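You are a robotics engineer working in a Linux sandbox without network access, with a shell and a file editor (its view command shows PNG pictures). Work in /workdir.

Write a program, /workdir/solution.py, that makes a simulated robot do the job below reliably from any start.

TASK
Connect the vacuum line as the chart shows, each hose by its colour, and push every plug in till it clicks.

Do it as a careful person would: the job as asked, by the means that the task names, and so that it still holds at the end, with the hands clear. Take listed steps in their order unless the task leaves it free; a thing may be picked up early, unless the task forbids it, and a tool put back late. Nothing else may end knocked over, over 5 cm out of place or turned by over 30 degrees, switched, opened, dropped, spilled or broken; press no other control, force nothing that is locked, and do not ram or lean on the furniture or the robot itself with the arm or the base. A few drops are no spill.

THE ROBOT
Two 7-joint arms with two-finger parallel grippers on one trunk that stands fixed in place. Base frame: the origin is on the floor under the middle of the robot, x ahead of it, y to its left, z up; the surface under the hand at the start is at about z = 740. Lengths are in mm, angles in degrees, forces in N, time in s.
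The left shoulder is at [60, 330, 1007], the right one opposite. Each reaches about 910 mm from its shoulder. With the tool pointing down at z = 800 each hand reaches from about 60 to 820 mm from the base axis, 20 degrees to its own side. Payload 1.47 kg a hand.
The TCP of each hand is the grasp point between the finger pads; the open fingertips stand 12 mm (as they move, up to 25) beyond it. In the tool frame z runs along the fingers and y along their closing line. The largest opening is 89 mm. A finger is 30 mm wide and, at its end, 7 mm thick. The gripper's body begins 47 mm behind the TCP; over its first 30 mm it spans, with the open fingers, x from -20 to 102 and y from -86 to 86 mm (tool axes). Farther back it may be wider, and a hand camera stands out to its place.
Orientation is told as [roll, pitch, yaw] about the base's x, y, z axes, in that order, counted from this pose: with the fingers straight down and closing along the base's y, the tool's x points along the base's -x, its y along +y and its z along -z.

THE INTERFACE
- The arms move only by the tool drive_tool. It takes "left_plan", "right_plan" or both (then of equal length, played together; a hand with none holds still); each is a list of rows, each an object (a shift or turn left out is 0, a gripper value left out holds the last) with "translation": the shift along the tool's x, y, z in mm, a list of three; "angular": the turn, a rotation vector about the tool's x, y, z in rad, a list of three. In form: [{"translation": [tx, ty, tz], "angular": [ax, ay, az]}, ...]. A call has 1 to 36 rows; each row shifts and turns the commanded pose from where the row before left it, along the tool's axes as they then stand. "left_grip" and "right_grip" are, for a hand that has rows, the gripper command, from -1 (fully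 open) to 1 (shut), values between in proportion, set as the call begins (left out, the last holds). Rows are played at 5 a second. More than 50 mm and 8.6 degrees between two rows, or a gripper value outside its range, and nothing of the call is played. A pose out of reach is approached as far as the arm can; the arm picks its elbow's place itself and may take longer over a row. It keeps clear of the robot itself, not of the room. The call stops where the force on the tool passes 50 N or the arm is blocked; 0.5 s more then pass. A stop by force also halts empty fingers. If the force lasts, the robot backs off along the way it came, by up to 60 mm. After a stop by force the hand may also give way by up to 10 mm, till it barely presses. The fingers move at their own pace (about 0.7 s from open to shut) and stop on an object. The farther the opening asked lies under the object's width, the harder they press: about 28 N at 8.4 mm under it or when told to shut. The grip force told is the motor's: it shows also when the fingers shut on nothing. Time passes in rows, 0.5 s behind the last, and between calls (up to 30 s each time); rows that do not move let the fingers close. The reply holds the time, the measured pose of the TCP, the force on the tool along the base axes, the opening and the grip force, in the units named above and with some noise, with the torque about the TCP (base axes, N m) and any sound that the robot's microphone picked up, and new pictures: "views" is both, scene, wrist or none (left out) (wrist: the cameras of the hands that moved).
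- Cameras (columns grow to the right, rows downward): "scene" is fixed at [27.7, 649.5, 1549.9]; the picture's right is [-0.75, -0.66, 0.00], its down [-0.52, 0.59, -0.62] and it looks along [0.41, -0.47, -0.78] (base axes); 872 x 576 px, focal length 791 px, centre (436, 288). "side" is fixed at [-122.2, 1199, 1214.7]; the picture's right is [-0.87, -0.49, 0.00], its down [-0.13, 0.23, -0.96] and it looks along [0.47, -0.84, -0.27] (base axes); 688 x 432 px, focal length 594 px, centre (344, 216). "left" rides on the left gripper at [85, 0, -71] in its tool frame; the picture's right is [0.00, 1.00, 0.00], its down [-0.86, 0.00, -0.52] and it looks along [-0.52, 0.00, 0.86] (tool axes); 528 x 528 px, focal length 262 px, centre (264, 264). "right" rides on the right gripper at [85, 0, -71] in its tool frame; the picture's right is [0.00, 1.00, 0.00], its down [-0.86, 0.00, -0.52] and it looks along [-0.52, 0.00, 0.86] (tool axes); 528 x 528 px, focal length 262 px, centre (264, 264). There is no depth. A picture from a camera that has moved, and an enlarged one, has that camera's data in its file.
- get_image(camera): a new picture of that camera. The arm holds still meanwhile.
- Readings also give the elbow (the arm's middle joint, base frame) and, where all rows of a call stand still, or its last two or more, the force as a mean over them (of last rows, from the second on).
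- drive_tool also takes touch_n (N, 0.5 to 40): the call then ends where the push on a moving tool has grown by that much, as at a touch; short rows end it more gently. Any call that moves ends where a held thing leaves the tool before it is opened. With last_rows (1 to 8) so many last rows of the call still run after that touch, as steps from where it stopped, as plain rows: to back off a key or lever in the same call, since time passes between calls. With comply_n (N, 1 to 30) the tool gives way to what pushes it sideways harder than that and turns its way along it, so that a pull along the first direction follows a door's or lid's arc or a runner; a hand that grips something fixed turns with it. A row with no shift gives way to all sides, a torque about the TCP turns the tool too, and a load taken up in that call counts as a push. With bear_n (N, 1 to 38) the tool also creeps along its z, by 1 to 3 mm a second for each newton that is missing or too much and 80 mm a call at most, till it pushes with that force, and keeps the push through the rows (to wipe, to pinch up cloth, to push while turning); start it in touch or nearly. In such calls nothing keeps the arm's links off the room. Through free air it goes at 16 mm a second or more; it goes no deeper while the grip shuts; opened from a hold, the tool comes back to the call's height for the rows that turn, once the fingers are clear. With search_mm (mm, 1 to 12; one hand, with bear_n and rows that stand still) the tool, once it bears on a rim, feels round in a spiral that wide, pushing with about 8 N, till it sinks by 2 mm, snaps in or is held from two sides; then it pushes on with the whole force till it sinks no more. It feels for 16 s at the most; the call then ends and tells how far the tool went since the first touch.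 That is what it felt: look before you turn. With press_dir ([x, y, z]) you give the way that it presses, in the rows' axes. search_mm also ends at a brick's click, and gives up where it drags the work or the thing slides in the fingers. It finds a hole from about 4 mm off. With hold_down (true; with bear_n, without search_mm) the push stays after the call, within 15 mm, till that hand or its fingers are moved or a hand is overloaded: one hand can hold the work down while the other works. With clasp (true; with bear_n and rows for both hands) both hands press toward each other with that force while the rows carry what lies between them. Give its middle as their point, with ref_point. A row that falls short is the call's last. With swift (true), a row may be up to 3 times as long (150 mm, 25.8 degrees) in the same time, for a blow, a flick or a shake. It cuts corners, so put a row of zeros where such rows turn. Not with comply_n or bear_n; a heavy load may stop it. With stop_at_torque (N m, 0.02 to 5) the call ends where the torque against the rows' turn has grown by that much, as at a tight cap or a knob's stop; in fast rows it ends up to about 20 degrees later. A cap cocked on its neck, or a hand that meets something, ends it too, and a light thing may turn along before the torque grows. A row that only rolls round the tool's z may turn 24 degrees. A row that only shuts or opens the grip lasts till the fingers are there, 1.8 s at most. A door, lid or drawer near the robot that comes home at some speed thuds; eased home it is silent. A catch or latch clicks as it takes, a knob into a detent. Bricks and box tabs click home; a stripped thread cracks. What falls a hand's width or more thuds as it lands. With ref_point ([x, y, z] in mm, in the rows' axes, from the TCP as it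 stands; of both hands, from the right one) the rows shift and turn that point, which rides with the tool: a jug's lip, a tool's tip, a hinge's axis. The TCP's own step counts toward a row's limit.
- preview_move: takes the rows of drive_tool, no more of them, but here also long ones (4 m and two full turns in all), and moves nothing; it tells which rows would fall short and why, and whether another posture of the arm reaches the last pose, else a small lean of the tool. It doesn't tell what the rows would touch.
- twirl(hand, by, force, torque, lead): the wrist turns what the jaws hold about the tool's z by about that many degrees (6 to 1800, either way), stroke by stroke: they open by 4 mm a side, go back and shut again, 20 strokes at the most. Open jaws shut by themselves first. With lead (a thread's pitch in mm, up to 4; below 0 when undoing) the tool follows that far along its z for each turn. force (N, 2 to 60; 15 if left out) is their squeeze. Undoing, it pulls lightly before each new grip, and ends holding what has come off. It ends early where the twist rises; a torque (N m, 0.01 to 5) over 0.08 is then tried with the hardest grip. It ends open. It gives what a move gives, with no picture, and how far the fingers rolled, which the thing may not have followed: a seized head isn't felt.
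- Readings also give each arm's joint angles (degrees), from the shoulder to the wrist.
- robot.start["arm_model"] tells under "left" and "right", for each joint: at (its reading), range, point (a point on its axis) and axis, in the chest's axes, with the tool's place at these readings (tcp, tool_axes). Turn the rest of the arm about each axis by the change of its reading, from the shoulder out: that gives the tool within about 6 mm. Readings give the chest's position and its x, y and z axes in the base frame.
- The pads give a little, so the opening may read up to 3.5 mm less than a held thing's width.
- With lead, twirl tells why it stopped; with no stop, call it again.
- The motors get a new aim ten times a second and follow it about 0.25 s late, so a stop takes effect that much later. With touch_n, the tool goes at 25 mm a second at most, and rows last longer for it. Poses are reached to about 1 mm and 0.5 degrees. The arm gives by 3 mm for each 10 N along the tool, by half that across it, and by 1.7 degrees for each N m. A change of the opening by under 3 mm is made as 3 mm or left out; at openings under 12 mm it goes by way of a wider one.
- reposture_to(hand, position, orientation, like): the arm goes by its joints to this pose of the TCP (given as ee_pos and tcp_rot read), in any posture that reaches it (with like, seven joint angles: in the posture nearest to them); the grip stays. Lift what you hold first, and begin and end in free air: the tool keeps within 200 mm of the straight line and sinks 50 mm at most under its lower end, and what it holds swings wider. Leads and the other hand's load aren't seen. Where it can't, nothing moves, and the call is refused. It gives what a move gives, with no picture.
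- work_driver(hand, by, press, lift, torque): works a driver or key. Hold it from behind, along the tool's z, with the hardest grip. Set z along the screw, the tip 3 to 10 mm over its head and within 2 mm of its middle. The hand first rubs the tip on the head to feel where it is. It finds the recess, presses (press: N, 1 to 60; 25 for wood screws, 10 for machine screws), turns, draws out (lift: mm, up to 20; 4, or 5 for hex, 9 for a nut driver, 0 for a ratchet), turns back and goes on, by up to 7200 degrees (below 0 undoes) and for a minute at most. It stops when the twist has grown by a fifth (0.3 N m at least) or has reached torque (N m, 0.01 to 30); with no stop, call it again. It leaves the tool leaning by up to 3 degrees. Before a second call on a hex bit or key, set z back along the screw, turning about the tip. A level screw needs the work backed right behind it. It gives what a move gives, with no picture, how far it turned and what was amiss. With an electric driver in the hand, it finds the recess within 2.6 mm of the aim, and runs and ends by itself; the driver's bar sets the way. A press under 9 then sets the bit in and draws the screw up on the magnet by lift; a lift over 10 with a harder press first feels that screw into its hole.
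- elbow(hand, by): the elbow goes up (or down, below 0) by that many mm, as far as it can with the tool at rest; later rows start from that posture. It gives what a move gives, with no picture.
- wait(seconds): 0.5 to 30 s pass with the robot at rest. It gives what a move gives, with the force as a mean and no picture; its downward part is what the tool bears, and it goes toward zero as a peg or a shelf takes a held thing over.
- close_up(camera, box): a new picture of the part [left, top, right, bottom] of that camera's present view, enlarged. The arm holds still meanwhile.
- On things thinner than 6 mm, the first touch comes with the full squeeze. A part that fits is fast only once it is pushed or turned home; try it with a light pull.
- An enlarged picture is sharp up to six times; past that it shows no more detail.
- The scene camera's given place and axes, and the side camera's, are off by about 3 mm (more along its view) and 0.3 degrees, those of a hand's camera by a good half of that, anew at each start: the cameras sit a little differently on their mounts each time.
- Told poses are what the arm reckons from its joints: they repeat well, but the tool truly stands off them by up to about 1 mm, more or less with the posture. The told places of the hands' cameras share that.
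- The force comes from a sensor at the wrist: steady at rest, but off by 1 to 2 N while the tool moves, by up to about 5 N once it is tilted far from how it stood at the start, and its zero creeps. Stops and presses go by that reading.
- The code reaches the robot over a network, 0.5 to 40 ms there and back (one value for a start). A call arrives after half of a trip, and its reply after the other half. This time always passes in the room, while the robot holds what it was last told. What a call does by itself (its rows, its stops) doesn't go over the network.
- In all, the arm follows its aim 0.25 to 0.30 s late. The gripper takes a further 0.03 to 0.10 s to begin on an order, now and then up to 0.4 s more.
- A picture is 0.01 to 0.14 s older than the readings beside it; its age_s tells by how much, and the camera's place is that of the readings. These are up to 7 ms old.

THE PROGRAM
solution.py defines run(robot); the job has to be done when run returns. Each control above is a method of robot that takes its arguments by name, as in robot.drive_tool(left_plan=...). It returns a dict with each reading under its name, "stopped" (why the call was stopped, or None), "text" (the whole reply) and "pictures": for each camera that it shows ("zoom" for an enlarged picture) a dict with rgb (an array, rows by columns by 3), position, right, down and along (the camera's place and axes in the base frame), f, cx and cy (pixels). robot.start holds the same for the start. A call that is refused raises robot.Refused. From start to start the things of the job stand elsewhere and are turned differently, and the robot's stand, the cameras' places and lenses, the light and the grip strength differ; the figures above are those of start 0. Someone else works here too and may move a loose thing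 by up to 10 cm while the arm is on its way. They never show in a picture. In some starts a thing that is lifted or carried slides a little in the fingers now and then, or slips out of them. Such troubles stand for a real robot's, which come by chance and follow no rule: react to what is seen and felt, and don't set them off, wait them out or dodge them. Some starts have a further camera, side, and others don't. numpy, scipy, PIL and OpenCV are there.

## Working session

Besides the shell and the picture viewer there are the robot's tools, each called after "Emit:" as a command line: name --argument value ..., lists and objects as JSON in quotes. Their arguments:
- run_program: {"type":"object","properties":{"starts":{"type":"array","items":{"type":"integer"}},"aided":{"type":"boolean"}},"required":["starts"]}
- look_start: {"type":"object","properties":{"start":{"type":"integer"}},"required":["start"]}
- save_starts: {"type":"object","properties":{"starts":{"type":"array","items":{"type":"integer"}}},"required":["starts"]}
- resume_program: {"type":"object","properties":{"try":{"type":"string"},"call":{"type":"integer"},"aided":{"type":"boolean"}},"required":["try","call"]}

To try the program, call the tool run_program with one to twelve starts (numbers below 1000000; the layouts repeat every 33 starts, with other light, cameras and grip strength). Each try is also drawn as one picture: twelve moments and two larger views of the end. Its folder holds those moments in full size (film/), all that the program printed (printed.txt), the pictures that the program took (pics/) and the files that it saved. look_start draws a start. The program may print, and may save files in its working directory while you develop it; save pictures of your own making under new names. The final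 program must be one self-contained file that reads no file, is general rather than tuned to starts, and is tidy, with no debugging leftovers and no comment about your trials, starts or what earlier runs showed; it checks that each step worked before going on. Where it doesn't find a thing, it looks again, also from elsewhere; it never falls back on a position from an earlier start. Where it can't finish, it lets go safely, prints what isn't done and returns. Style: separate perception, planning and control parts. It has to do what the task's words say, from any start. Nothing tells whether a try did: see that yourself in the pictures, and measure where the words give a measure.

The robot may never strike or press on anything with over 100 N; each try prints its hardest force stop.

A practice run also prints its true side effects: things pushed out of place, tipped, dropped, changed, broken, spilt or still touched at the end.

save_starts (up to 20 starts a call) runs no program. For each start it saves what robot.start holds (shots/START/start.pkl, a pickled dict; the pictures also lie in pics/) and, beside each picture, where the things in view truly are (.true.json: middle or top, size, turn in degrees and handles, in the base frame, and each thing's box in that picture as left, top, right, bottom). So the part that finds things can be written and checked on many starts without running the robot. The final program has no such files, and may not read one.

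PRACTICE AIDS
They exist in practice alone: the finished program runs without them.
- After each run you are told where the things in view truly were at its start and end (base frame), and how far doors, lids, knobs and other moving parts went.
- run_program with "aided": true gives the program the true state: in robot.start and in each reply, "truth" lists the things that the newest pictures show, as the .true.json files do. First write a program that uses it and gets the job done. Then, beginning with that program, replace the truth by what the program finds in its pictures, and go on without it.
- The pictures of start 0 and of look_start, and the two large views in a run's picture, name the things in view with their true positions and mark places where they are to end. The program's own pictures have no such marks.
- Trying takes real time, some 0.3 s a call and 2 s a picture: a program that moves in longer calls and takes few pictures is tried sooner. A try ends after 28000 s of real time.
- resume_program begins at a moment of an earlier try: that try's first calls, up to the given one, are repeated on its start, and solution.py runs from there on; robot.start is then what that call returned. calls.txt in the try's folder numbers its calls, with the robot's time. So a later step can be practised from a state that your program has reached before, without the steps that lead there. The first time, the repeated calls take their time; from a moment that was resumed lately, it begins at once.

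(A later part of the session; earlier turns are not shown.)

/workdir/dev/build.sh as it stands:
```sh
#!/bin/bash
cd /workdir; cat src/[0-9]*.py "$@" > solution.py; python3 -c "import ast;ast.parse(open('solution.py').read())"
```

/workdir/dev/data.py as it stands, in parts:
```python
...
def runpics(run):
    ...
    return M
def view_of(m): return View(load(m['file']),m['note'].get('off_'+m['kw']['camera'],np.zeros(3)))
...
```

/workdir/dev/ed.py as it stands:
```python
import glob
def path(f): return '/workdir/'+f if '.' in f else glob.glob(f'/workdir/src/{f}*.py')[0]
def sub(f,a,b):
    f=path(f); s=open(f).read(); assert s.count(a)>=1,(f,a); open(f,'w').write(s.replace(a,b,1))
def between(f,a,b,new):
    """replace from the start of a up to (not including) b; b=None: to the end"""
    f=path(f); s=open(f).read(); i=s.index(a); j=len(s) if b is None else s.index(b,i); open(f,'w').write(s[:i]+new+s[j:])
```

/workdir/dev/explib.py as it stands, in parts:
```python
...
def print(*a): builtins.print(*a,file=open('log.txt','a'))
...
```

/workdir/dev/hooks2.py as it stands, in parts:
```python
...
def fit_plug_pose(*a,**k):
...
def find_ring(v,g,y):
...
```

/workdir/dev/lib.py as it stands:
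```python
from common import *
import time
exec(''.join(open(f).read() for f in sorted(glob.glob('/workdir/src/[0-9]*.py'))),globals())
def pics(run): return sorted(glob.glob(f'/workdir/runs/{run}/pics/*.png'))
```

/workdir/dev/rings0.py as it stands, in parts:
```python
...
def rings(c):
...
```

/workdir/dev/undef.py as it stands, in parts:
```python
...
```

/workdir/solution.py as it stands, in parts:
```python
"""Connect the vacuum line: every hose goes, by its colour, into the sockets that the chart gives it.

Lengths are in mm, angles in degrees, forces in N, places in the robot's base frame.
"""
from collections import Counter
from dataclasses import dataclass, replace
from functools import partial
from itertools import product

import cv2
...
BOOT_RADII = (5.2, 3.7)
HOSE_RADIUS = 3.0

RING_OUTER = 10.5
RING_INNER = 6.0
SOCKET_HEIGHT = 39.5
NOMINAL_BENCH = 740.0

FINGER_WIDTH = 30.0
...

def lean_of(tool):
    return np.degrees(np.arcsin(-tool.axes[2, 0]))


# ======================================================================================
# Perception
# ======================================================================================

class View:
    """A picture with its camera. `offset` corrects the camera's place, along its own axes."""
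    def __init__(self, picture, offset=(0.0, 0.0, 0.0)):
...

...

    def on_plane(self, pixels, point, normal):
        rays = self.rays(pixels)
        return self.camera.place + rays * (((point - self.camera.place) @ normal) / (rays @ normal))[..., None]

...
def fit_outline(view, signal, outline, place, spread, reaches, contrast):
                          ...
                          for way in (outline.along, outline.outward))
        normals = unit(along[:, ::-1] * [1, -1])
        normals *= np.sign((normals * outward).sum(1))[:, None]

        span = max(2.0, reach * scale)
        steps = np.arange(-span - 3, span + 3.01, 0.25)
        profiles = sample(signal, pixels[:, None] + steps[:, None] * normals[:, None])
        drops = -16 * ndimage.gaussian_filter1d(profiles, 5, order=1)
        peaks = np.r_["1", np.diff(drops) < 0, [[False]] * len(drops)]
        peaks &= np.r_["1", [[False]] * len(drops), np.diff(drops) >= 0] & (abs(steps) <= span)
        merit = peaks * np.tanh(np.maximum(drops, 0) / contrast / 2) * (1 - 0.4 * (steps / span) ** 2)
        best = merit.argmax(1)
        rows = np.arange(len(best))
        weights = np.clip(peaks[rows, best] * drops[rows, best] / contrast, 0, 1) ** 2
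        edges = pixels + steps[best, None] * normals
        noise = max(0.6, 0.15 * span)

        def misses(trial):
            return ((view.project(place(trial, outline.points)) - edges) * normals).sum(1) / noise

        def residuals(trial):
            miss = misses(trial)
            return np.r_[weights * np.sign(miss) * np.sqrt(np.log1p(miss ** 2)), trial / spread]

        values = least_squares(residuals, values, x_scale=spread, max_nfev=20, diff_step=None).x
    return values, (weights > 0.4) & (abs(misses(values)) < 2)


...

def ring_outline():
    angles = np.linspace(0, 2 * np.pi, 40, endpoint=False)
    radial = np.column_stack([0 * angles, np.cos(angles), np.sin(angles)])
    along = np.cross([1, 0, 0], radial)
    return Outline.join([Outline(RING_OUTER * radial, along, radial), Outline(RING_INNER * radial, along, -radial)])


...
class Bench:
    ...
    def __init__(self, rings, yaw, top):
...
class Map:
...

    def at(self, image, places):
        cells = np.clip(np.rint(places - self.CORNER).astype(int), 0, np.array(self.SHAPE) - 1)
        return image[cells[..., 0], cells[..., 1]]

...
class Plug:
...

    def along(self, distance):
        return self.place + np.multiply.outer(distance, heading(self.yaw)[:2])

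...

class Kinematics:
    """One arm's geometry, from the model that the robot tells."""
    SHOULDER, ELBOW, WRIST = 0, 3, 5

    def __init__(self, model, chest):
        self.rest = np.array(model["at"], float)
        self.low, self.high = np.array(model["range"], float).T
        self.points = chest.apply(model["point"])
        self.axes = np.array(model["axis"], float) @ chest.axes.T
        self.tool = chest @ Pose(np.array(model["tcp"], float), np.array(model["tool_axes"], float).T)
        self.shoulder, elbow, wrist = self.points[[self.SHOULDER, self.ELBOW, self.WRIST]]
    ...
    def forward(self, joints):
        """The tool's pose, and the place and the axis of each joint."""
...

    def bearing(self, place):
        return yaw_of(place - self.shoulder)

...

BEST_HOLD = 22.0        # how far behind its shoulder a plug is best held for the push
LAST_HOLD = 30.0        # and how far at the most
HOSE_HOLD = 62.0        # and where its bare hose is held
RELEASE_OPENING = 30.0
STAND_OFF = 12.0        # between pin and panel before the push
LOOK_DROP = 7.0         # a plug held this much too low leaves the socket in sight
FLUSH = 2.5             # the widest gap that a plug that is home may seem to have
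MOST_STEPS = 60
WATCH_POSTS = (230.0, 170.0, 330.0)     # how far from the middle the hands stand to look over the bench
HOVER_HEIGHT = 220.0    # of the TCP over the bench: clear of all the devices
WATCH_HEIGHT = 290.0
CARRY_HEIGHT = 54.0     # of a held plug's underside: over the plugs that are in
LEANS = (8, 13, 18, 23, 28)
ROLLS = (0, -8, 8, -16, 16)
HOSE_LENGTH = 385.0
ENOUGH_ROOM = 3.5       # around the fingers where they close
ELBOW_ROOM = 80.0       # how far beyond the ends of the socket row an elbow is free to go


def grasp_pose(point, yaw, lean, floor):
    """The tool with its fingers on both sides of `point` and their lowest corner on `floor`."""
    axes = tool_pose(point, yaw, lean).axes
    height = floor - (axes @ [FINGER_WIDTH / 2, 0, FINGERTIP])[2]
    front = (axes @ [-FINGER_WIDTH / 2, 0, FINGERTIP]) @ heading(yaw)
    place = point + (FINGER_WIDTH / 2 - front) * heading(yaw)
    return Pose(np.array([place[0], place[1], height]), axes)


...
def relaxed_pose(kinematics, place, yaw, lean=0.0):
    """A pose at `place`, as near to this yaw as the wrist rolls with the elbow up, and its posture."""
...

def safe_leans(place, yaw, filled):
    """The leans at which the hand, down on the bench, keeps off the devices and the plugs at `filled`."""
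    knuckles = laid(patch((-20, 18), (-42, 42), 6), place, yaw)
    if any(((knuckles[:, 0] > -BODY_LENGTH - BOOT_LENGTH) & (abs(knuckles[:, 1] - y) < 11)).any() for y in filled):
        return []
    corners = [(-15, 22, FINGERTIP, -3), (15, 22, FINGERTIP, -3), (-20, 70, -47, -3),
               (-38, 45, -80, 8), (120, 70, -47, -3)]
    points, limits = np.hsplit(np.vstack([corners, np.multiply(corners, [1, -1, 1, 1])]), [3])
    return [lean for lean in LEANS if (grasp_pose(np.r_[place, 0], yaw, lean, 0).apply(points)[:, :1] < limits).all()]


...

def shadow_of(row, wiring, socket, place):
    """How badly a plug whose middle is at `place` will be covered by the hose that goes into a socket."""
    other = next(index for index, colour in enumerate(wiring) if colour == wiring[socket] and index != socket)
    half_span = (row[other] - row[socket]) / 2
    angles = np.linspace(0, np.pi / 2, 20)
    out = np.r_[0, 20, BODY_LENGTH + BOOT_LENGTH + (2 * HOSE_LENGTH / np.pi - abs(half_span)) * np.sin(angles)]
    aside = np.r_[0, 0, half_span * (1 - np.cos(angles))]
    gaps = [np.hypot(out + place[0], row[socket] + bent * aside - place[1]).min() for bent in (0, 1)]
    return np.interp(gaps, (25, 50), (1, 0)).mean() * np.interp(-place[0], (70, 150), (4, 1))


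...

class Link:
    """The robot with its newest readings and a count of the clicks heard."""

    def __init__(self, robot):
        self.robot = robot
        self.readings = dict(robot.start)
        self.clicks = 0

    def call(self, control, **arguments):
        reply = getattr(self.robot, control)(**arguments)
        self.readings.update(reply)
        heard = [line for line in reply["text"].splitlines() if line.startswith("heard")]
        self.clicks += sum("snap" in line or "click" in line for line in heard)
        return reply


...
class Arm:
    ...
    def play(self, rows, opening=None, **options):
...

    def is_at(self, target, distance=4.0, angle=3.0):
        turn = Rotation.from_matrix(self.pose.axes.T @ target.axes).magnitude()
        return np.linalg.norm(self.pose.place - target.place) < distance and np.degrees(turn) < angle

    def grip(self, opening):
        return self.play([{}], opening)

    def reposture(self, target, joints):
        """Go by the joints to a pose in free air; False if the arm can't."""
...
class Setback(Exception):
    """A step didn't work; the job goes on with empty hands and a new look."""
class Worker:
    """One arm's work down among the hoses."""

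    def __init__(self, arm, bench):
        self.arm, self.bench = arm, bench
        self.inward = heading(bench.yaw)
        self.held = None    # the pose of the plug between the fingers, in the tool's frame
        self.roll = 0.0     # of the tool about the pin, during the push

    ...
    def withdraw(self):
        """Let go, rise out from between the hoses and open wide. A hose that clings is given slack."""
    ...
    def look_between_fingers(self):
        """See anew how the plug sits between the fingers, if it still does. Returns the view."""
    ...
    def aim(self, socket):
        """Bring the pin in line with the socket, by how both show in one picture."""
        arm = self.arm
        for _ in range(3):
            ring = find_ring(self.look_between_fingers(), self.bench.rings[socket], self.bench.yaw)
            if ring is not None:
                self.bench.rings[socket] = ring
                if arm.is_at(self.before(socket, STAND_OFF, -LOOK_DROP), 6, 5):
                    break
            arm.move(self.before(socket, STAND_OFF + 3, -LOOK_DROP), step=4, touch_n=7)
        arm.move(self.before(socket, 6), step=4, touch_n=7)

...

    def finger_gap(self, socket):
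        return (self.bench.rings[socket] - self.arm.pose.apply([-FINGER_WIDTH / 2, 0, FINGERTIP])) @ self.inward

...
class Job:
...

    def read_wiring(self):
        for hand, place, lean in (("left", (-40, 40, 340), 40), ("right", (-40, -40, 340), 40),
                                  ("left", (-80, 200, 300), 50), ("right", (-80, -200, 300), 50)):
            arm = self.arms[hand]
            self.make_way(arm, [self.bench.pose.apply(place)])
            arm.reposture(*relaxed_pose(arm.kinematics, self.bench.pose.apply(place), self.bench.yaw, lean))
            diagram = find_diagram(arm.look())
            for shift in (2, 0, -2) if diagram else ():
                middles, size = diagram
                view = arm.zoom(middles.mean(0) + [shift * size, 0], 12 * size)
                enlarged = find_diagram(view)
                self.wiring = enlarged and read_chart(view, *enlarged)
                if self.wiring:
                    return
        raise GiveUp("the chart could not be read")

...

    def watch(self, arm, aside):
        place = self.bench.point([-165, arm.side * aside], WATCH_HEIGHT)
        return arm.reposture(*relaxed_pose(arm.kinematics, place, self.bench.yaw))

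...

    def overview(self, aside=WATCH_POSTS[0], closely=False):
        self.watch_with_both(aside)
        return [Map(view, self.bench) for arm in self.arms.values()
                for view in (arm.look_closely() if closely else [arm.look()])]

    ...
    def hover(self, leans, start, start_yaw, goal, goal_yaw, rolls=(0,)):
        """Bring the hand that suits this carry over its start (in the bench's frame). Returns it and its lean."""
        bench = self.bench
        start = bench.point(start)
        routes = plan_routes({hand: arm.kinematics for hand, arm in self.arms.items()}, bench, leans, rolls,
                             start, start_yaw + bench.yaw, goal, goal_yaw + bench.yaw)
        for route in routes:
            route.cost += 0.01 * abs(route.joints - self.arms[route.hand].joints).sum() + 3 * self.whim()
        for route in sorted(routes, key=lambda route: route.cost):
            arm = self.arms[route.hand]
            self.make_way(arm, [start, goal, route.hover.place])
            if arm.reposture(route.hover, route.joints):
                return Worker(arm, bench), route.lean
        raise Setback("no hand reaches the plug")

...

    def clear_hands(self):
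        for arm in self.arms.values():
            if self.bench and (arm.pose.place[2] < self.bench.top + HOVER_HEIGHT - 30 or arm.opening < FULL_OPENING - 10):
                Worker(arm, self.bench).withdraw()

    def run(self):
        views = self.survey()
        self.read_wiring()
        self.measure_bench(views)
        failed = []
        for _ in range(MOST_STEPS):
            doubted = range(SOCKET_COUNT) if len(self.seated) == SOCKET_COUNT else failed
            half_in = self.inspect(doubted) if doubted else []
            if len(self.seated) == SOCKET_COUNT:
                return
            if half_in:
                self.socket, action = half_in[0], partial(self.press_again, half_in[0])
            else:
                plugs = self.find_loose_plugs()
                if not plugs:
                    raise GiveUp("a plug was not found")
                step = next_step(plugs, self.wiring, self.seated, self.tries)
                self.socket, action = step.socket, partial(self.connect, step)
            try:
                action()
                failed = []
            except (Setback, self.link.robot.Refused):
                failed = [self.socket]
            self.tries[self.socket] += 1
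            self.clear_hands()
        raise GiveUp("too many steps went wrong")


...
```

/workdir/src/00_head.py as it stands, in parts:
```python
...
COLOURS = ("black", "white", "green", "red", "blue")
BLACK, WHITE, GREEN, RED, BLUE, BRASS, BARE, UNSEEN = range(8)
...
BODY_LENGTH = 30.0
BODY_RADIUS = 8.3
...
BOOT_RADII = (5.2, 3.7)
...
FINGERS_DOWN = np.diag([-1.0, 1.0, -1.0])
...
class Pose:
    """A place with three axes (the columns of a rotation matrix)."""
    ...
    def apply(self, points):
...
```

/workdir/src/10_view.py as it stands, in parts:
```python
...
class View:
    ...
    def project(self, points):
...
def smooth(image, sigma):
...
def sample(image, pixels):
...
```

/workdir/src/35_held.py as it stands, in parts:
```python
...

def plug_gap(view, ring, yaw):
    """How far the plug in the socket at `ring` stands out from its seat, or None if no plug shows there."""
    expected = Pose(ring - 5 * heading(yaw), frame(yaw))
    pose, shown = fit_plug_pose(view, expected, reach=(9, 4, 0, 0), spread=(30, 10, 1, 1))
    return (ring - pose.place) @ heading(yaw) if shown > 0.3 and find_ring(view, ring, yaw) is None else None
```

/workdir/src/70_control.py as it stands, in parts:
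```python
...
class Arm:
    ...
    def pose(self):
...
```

View /workdir/view/m.png

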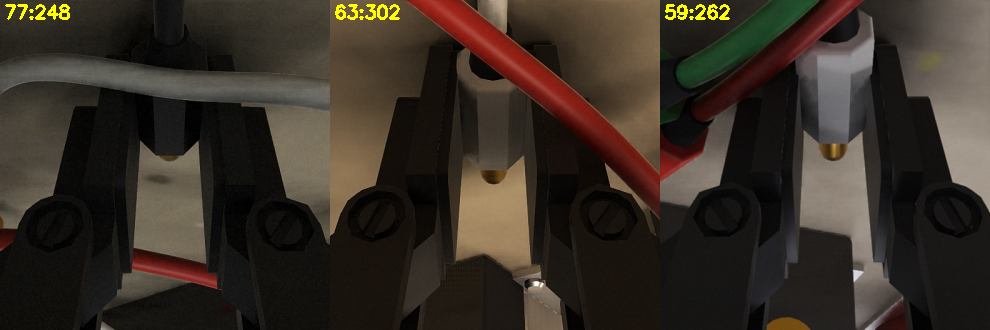

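```bash
cd /workdir/dev; python3 - <<'EOF'
from ed import *
sub('35_held','''def plug_gap(''','''def plug_colour(view, pose):
    """The colour of a plug by its rear face, compared with its black boot; None if that leaves any doubt."""
    def mean_colour(x, radius):
        angles = np.radians(np.arange(-80, 81, 5))
        pixels = view.project(pose.apply([(x, radius * np.sin(angle), radius * np.cos(angle)) for angle in angles]))
        return np.median([sample(channel, pixels) for channel in cv2.split(smooth(view.rgb, 1))], 1) + 5

    face, boot = mean_colour(-BODY_LENGTH, BODY_RADIUS - 1.4), mean_colour(-BODY_LENGTH - 5, np.mean(BOOT_RADII))
    tint, light = face.max() / np.median(face), face.mean() / boot.mean()
    if tint > 1.2:
        return (RED, GREEN, BLUE)[face.argmax()] if tint > 1.5 else None
    return BLACK if light < 2 else WHITE if light > 4 else None


def plug_gap(''')
EOF
cat > tc.py <<'EOF'
from data import *
from multiprocessing import Pool
def one(a):
    run,m=a; v=view_of(m)
    P=Pose(np.array(m['ee_pos']),Rotation.from_euler('xyz',m['tcp_rot'],degrees=True).as_matrix()@FINGERS_DOWN)@Pose(*m['note']['held'])
    P,s=fit_plug_pose(v,P,(4,.7,3,9),(3,1,1,10))
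    def mean_colour(x, radius):
        pixels = v.project(P.apply([(x, radius * np.sin(angle), radius * np.cos(angle)) for angle in np.radians(np.arange(-80, 81, 5))]))
        return np.median([sample(channel, pixels) for channel in cv2.split(smooth(v.rgb, 1))], 1) + 5
    face, boot = mean_colour(-30, 6.9), mean_colour(-35, 4.45); c=plug_colour(v,P)
    if c!=m['note']['colour']: print(run,m['n'],m['note']['colour'],c,round(s,2),face.round(),boot.round())
    return m['note']['colour'],face.max() / np.median(face), face.mean() / boot.mean()
J=[]
for r in sorted(glob.glob('/workdir/runs/01[3789]*')+glob.glob('/workdir/runs/023*')):
    run=os.path.basename(r); M=runpics(run); J+=[(run,m) for m in M if m['who'].endswith('aim/look_between_fingers')]
with Pool(2) as p: R=np.array(p.map(one,J))
for c in range(5): print(COLOURS[c],(R[:,0]==c).sum(),np.percentile(R[R[:,0]==c,1:],[0,3,97,100],axis=0).T.round(2).tolist())
EOF
python3 tc.py | tail -25
```

```text
017_start59 267 1 None 0.55 [125. 113. 112.] [32. 30. 32.]
black 110 [[1.0, 1.0, 1.14, 1.15], [0.92, 1.03, 1.66, 1.77]]
white 107 [[1.0, 1.0, 1.13, 1.18], [3.74, 4.75, 6.4, 6.72]]
green 108 [[1.65, 1.69, 1.97, 2.01], [1.71, 1.9, 2.64, 2.83]]
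red 110 [[2.53, 2.62, 3.4, 3.47], [1.67, 1.8, 2.94, 3.26]]
blue 114 [[1.55, 1.65, 1.93, 2.08], [1.9, 2.07, 2.99, 3.28]]
```

```bash
cd /workdir/dev; python3 - <<'EOF'
from ed import *
sub('80_job','''    def __init__(self, arm, bench):
        self.arm, self.bench = arm, bench''','''    def __init__(self, arm, bench, wiring):
        self.arm, self.bench, self.wiring = arm, bench, wiring''')
sub('80_job','return Worker(arm, bench), route.lean','return Worker(arm, bench, self.wiring), route.lean')
sub('80_job','Worker(arm, self.bench).withdraw()','Worker(arm, self.bench, self.wiring).withdraw()')
sub('80_job','''            ring = find_ring(self.look_between_fingers(), self.bench.rings[socket], self.bench.yaw)
''','''            view = self.look_between_fingers()
            if plug_colour(view, arm.pose @ self.held) not in (self.wiring[socket], None):
                raise Setback("the plug has the wrong colour")
            ring = find_ring(view, self.bench.rings[socket], self.bench.yaw)
''')
# words
between('00_head','"""Connect the vacuum','from collections','''"""Connect the vacuum line: every hose goes, by its colour, into the sockets that the chart gives it.

Perception  finds the sockets, the chart's wiring, the loose plugs and the held plug in the hand cameras' pictures.
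Planning    chooses the next plug, the hold on it, and the hand and posture that bring it to its socket.
Control     moves the arms, checks each step by sight, touch and sound, and tries again after a setback.

Lengths are in mm, angles in degrees, forces in N, places in the robot's base frame unless told otherwise.
"""
''')
def doc(f,head,text,ind=8): sub(f,head+'\n',head+'\n'+' '*ind+'"""'+text+'"""\n')
def first(f,text):
    p=path(f); s=open(p).read(); open(p,'w').write(text+s)
sub('10_view','# ======================================================================================\n\nclass View','# ======================================================================================\n\n# ---- pictures and edges\n\nclass View')
first('20_sock','# ---- the sockets\n\n'); first('25_chart','# ---- the chart\n\n'); first('30_plugs','# ---- the loose plugs\n\n'); first('35_held','# ---- a plug from close by\n\n')
sub('50_kin','=\n\nclass Kinematics','=\n\n# ---- the arms\n\nclass Kinematics')
s=open(path('60_plan')).read(); i=s.index('def grasp_pose'); consts=s[:i]; open(path('60_plan'),'w').write('# ---- poses and routes\n\n'+s[i:])
sub('50_kin','# ---- the arms\n','''BEST_HOLD = 22.0        # how far behind its shoulder a plug is best held for the push
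LAST_HOLD = 30.0        # and how far at the most
HOSE_HOLD = 62.0        # and where its bare hose is held
ENOUGH_ROOM = 3.5       # around the fingers where they close
ELBOW_ROOM = 80.0       # how far beyond the ends of the socket row an elbow is free to go
HOVER_HEIGHT = 220.0    # of the TCP over the bench: clear of all the devices
CARRY_HEIGHT = 54.0     # of a held plug's underside: over the plugs that are in
LEANS = (8, 13, 18, 23, 28)     # of the fingers toward the panels
ROLLS = (0, -8, 8, -16, 16)     # of the tool about a plug's pin


# ---- the arms
''')
print(consts)
sub('00_head','HOSE_RADIUS = 3.0\n','HOSE_RADIUS = 3.0\nHOSE_LENGTH = 385.0\n')
sub('00_head','''RING_OUTER = 10.5
RING_INNER = 6.0
SOCKET_HEIGHT = 39.5
NOMINAL_BENCH = 740.0
''','''# A socket shows as a brass ring on a device's upright panel.
RING_OUTER = 10.5
RING_INNER = 6.0
SOCKET_HEIGHT = 39.5    # over the bench
NOMINAL_BENCH = 740.0   # only for the first look; the bench's height is then seen and felt
''')
sub('70_con','=\n\nclass Link','''=

RELEASE_OPENING = 30.0
STAND_OFF = 12.0        # between pin and panel before the push
LOOK_DROP = 7.0         # a plug held this much too low leaves the socket in sight
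FLUSH = 2.5             # the widest gap that a plug that is home may seem to have
WATCH_HEIGHT = 290.0
WATCH_POSTS = (230.0, 170.0, 330.0)     # how far from the middle the hands stand to look over the bench
MOST_STEPS = 60


# ---- the robot

class Link''')
sub('60_plan','def safe_leans','# ---- holds\n\ndef safe_leans')
sub('60_plan','def shadow_of','# ---- the order of the plugs\n\ndef shadow_of')
first('80_job','# ---- the work\n\n')
doc('00_head','def lean_of(tool):','How far the fingers lean forward.',4)
doc('10_view','    def on_plane(self, pixels, point, normal):','Where the rays through the pixels meet a plane.')
doc('20_sock','def ring_outline():','Both rims of a socket ring whose axis is x.',4)
doc('30_plugs','    def at(self, image, places):','The values of a map-sized image at these places.')
doc('30_plugs','    def along(self, distance):','The places on its axis that lie this far ahead of the shoulder.')
doc('50_kin','    def bearing(self, place):','The yaw at which a place lies from the shoulder.')
doc('70_con','    def is_at(self, target, distance=4.0, angle=3.0):','Whether the tool is within this distance and angle of a pose.')
doc('80_job','    def finger_gap(self, socket):','The way that the fingertips can go till they meet the panel.')
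doc('80_job','    def read_wiring(self):','Read from the chart which colour belongs into each socket, from several places if need be.')
doc('80_job','    def watch(self, arm, aside):','Put a hand high over the bench, this far to its own side of the middle.')
doc('80_job','    def overview(self, aside=WATCH_POSTS[0], closely=False):','Maps of the bench from both hands.')
doc('80_job','    def clear_hands(self):','Let go with any hand that is low or not open, and raise it.')
doc('80_job','    def run(self):','Take one step at a time, each after a new look, till all plugs have clicked and are seen to be home.')
sub('10_view',', max_nfev=20, diff_step=None)',', max_nfev=20)')
sub('10_view','''        peaks = np.r_["1", np.diff(drops) < 0, [[False]] * len(drops)]
        peaks &= np.r_["1", [[False]] * len(drops), np.diff(drops) >= 0] & (abs(steps) <= span)
''','''        rising = np.diff(drops) >= 0
        peaks = np.pad(rising[:, :-1] & ~rising[:, 1:], ((0, 0), (1, 1))) & (abs(steps) <= span)
''')
sub('80_job','''        return arm.reposture(*relaxed_pose(arm.kinematics, place, self.bench.yaw))''','''        arm.reposture(*relaxed_pose(arm.kinematics, place, self.bench.yaw))''')
sub('70_con','        return self.play([{}], opening)','        self.play([{}], opening)')
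EOF
cd ..; dev/build.sh; python3 dev/undef.py long; grep -c "COLOURS" solution.py; dev/build.sh dev/hooks.py dev/hooks2.py
```

```text
BEST_HOLD = 22.0        # how far behind its shoulder a plug is best held for the push
LAST_HOLD = 30.0        # and how far at the most
HOSE_HOLD = 62.0        # and where its bare hose is held
RELEASE_OPENING = 30.0
STAND_OFF = 12.0        # between pin and panel before the push
LOOK_DROP = 7.0         # a plug held this much too low leaves the socket in sight
FLUSH = 2.5             # the widest gap that a plug that is home may seem to have
MOST_STEPS = 60
WATCH_POSTS = (230.0, 170.0, 330.0)     # how far from the middle the hands stand to look over the bench
HOVER_HEIGHT = 220.0    # of the TCP over the bench: clear of all the devices
WATCH_HEIGHT = 290.0
CARRY_HEIGHT = 54.0     # of a held plug's underside: over the plugs that are in
LEANS = (8, 13, 18, 23, 28)
ROLLS = (0, -8, 8, -16, 16)
HOSE_LENGTH = 385.0
ENOUGH_ROOM = 3.5       # around the fingers where they close
ELBOW_ROOM = 80.0       # how far beyond the ends of the socket row an elbow is free to go



unused []
long []
3
```

```bash
cd /workdir && ls && cat dev/build.sh && wc -l solution.py && ls src 2>/dev/null; ls dev
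```

```text
dev
pics
runs
shots
solution.py
src
start0
view
#!/bin/bash
cd /workdir; cat src/[0-9]*.py "$@" > solution.py; python3 -c "import ast;ast.parse(open('solution.py').read())"
1793 solution.py
00_head.py
10_view.py
20_sockets.py
25_chart.py
30_plugs.py
35_held.py
50_kinematics.py
60_plan.py
70_control.py
80_job.py
brief.py
build.sh
collect.py
common.py
creep.py
data.py
det.sh
ed.py
elb.py
exp1.py
exp_base.py
explib.py
hist.py
hooks.py
hooks2.py
ikfit.py
kin0.py
lay.py
lib.py
mkres.py
mont.py
ortho0.py
pv.py
qh.sh
resume.py
rings0.py
rows.pkl
rows0.py
rt.py
stats.py
sum.py
t_det.py
t_held.py
t_insp.py
t_ring.py
t_seat.py
t_stiff.py
tc.py
tg.py
th.py
thid.py
tm.py
tw.py
undef.py
v.py
```

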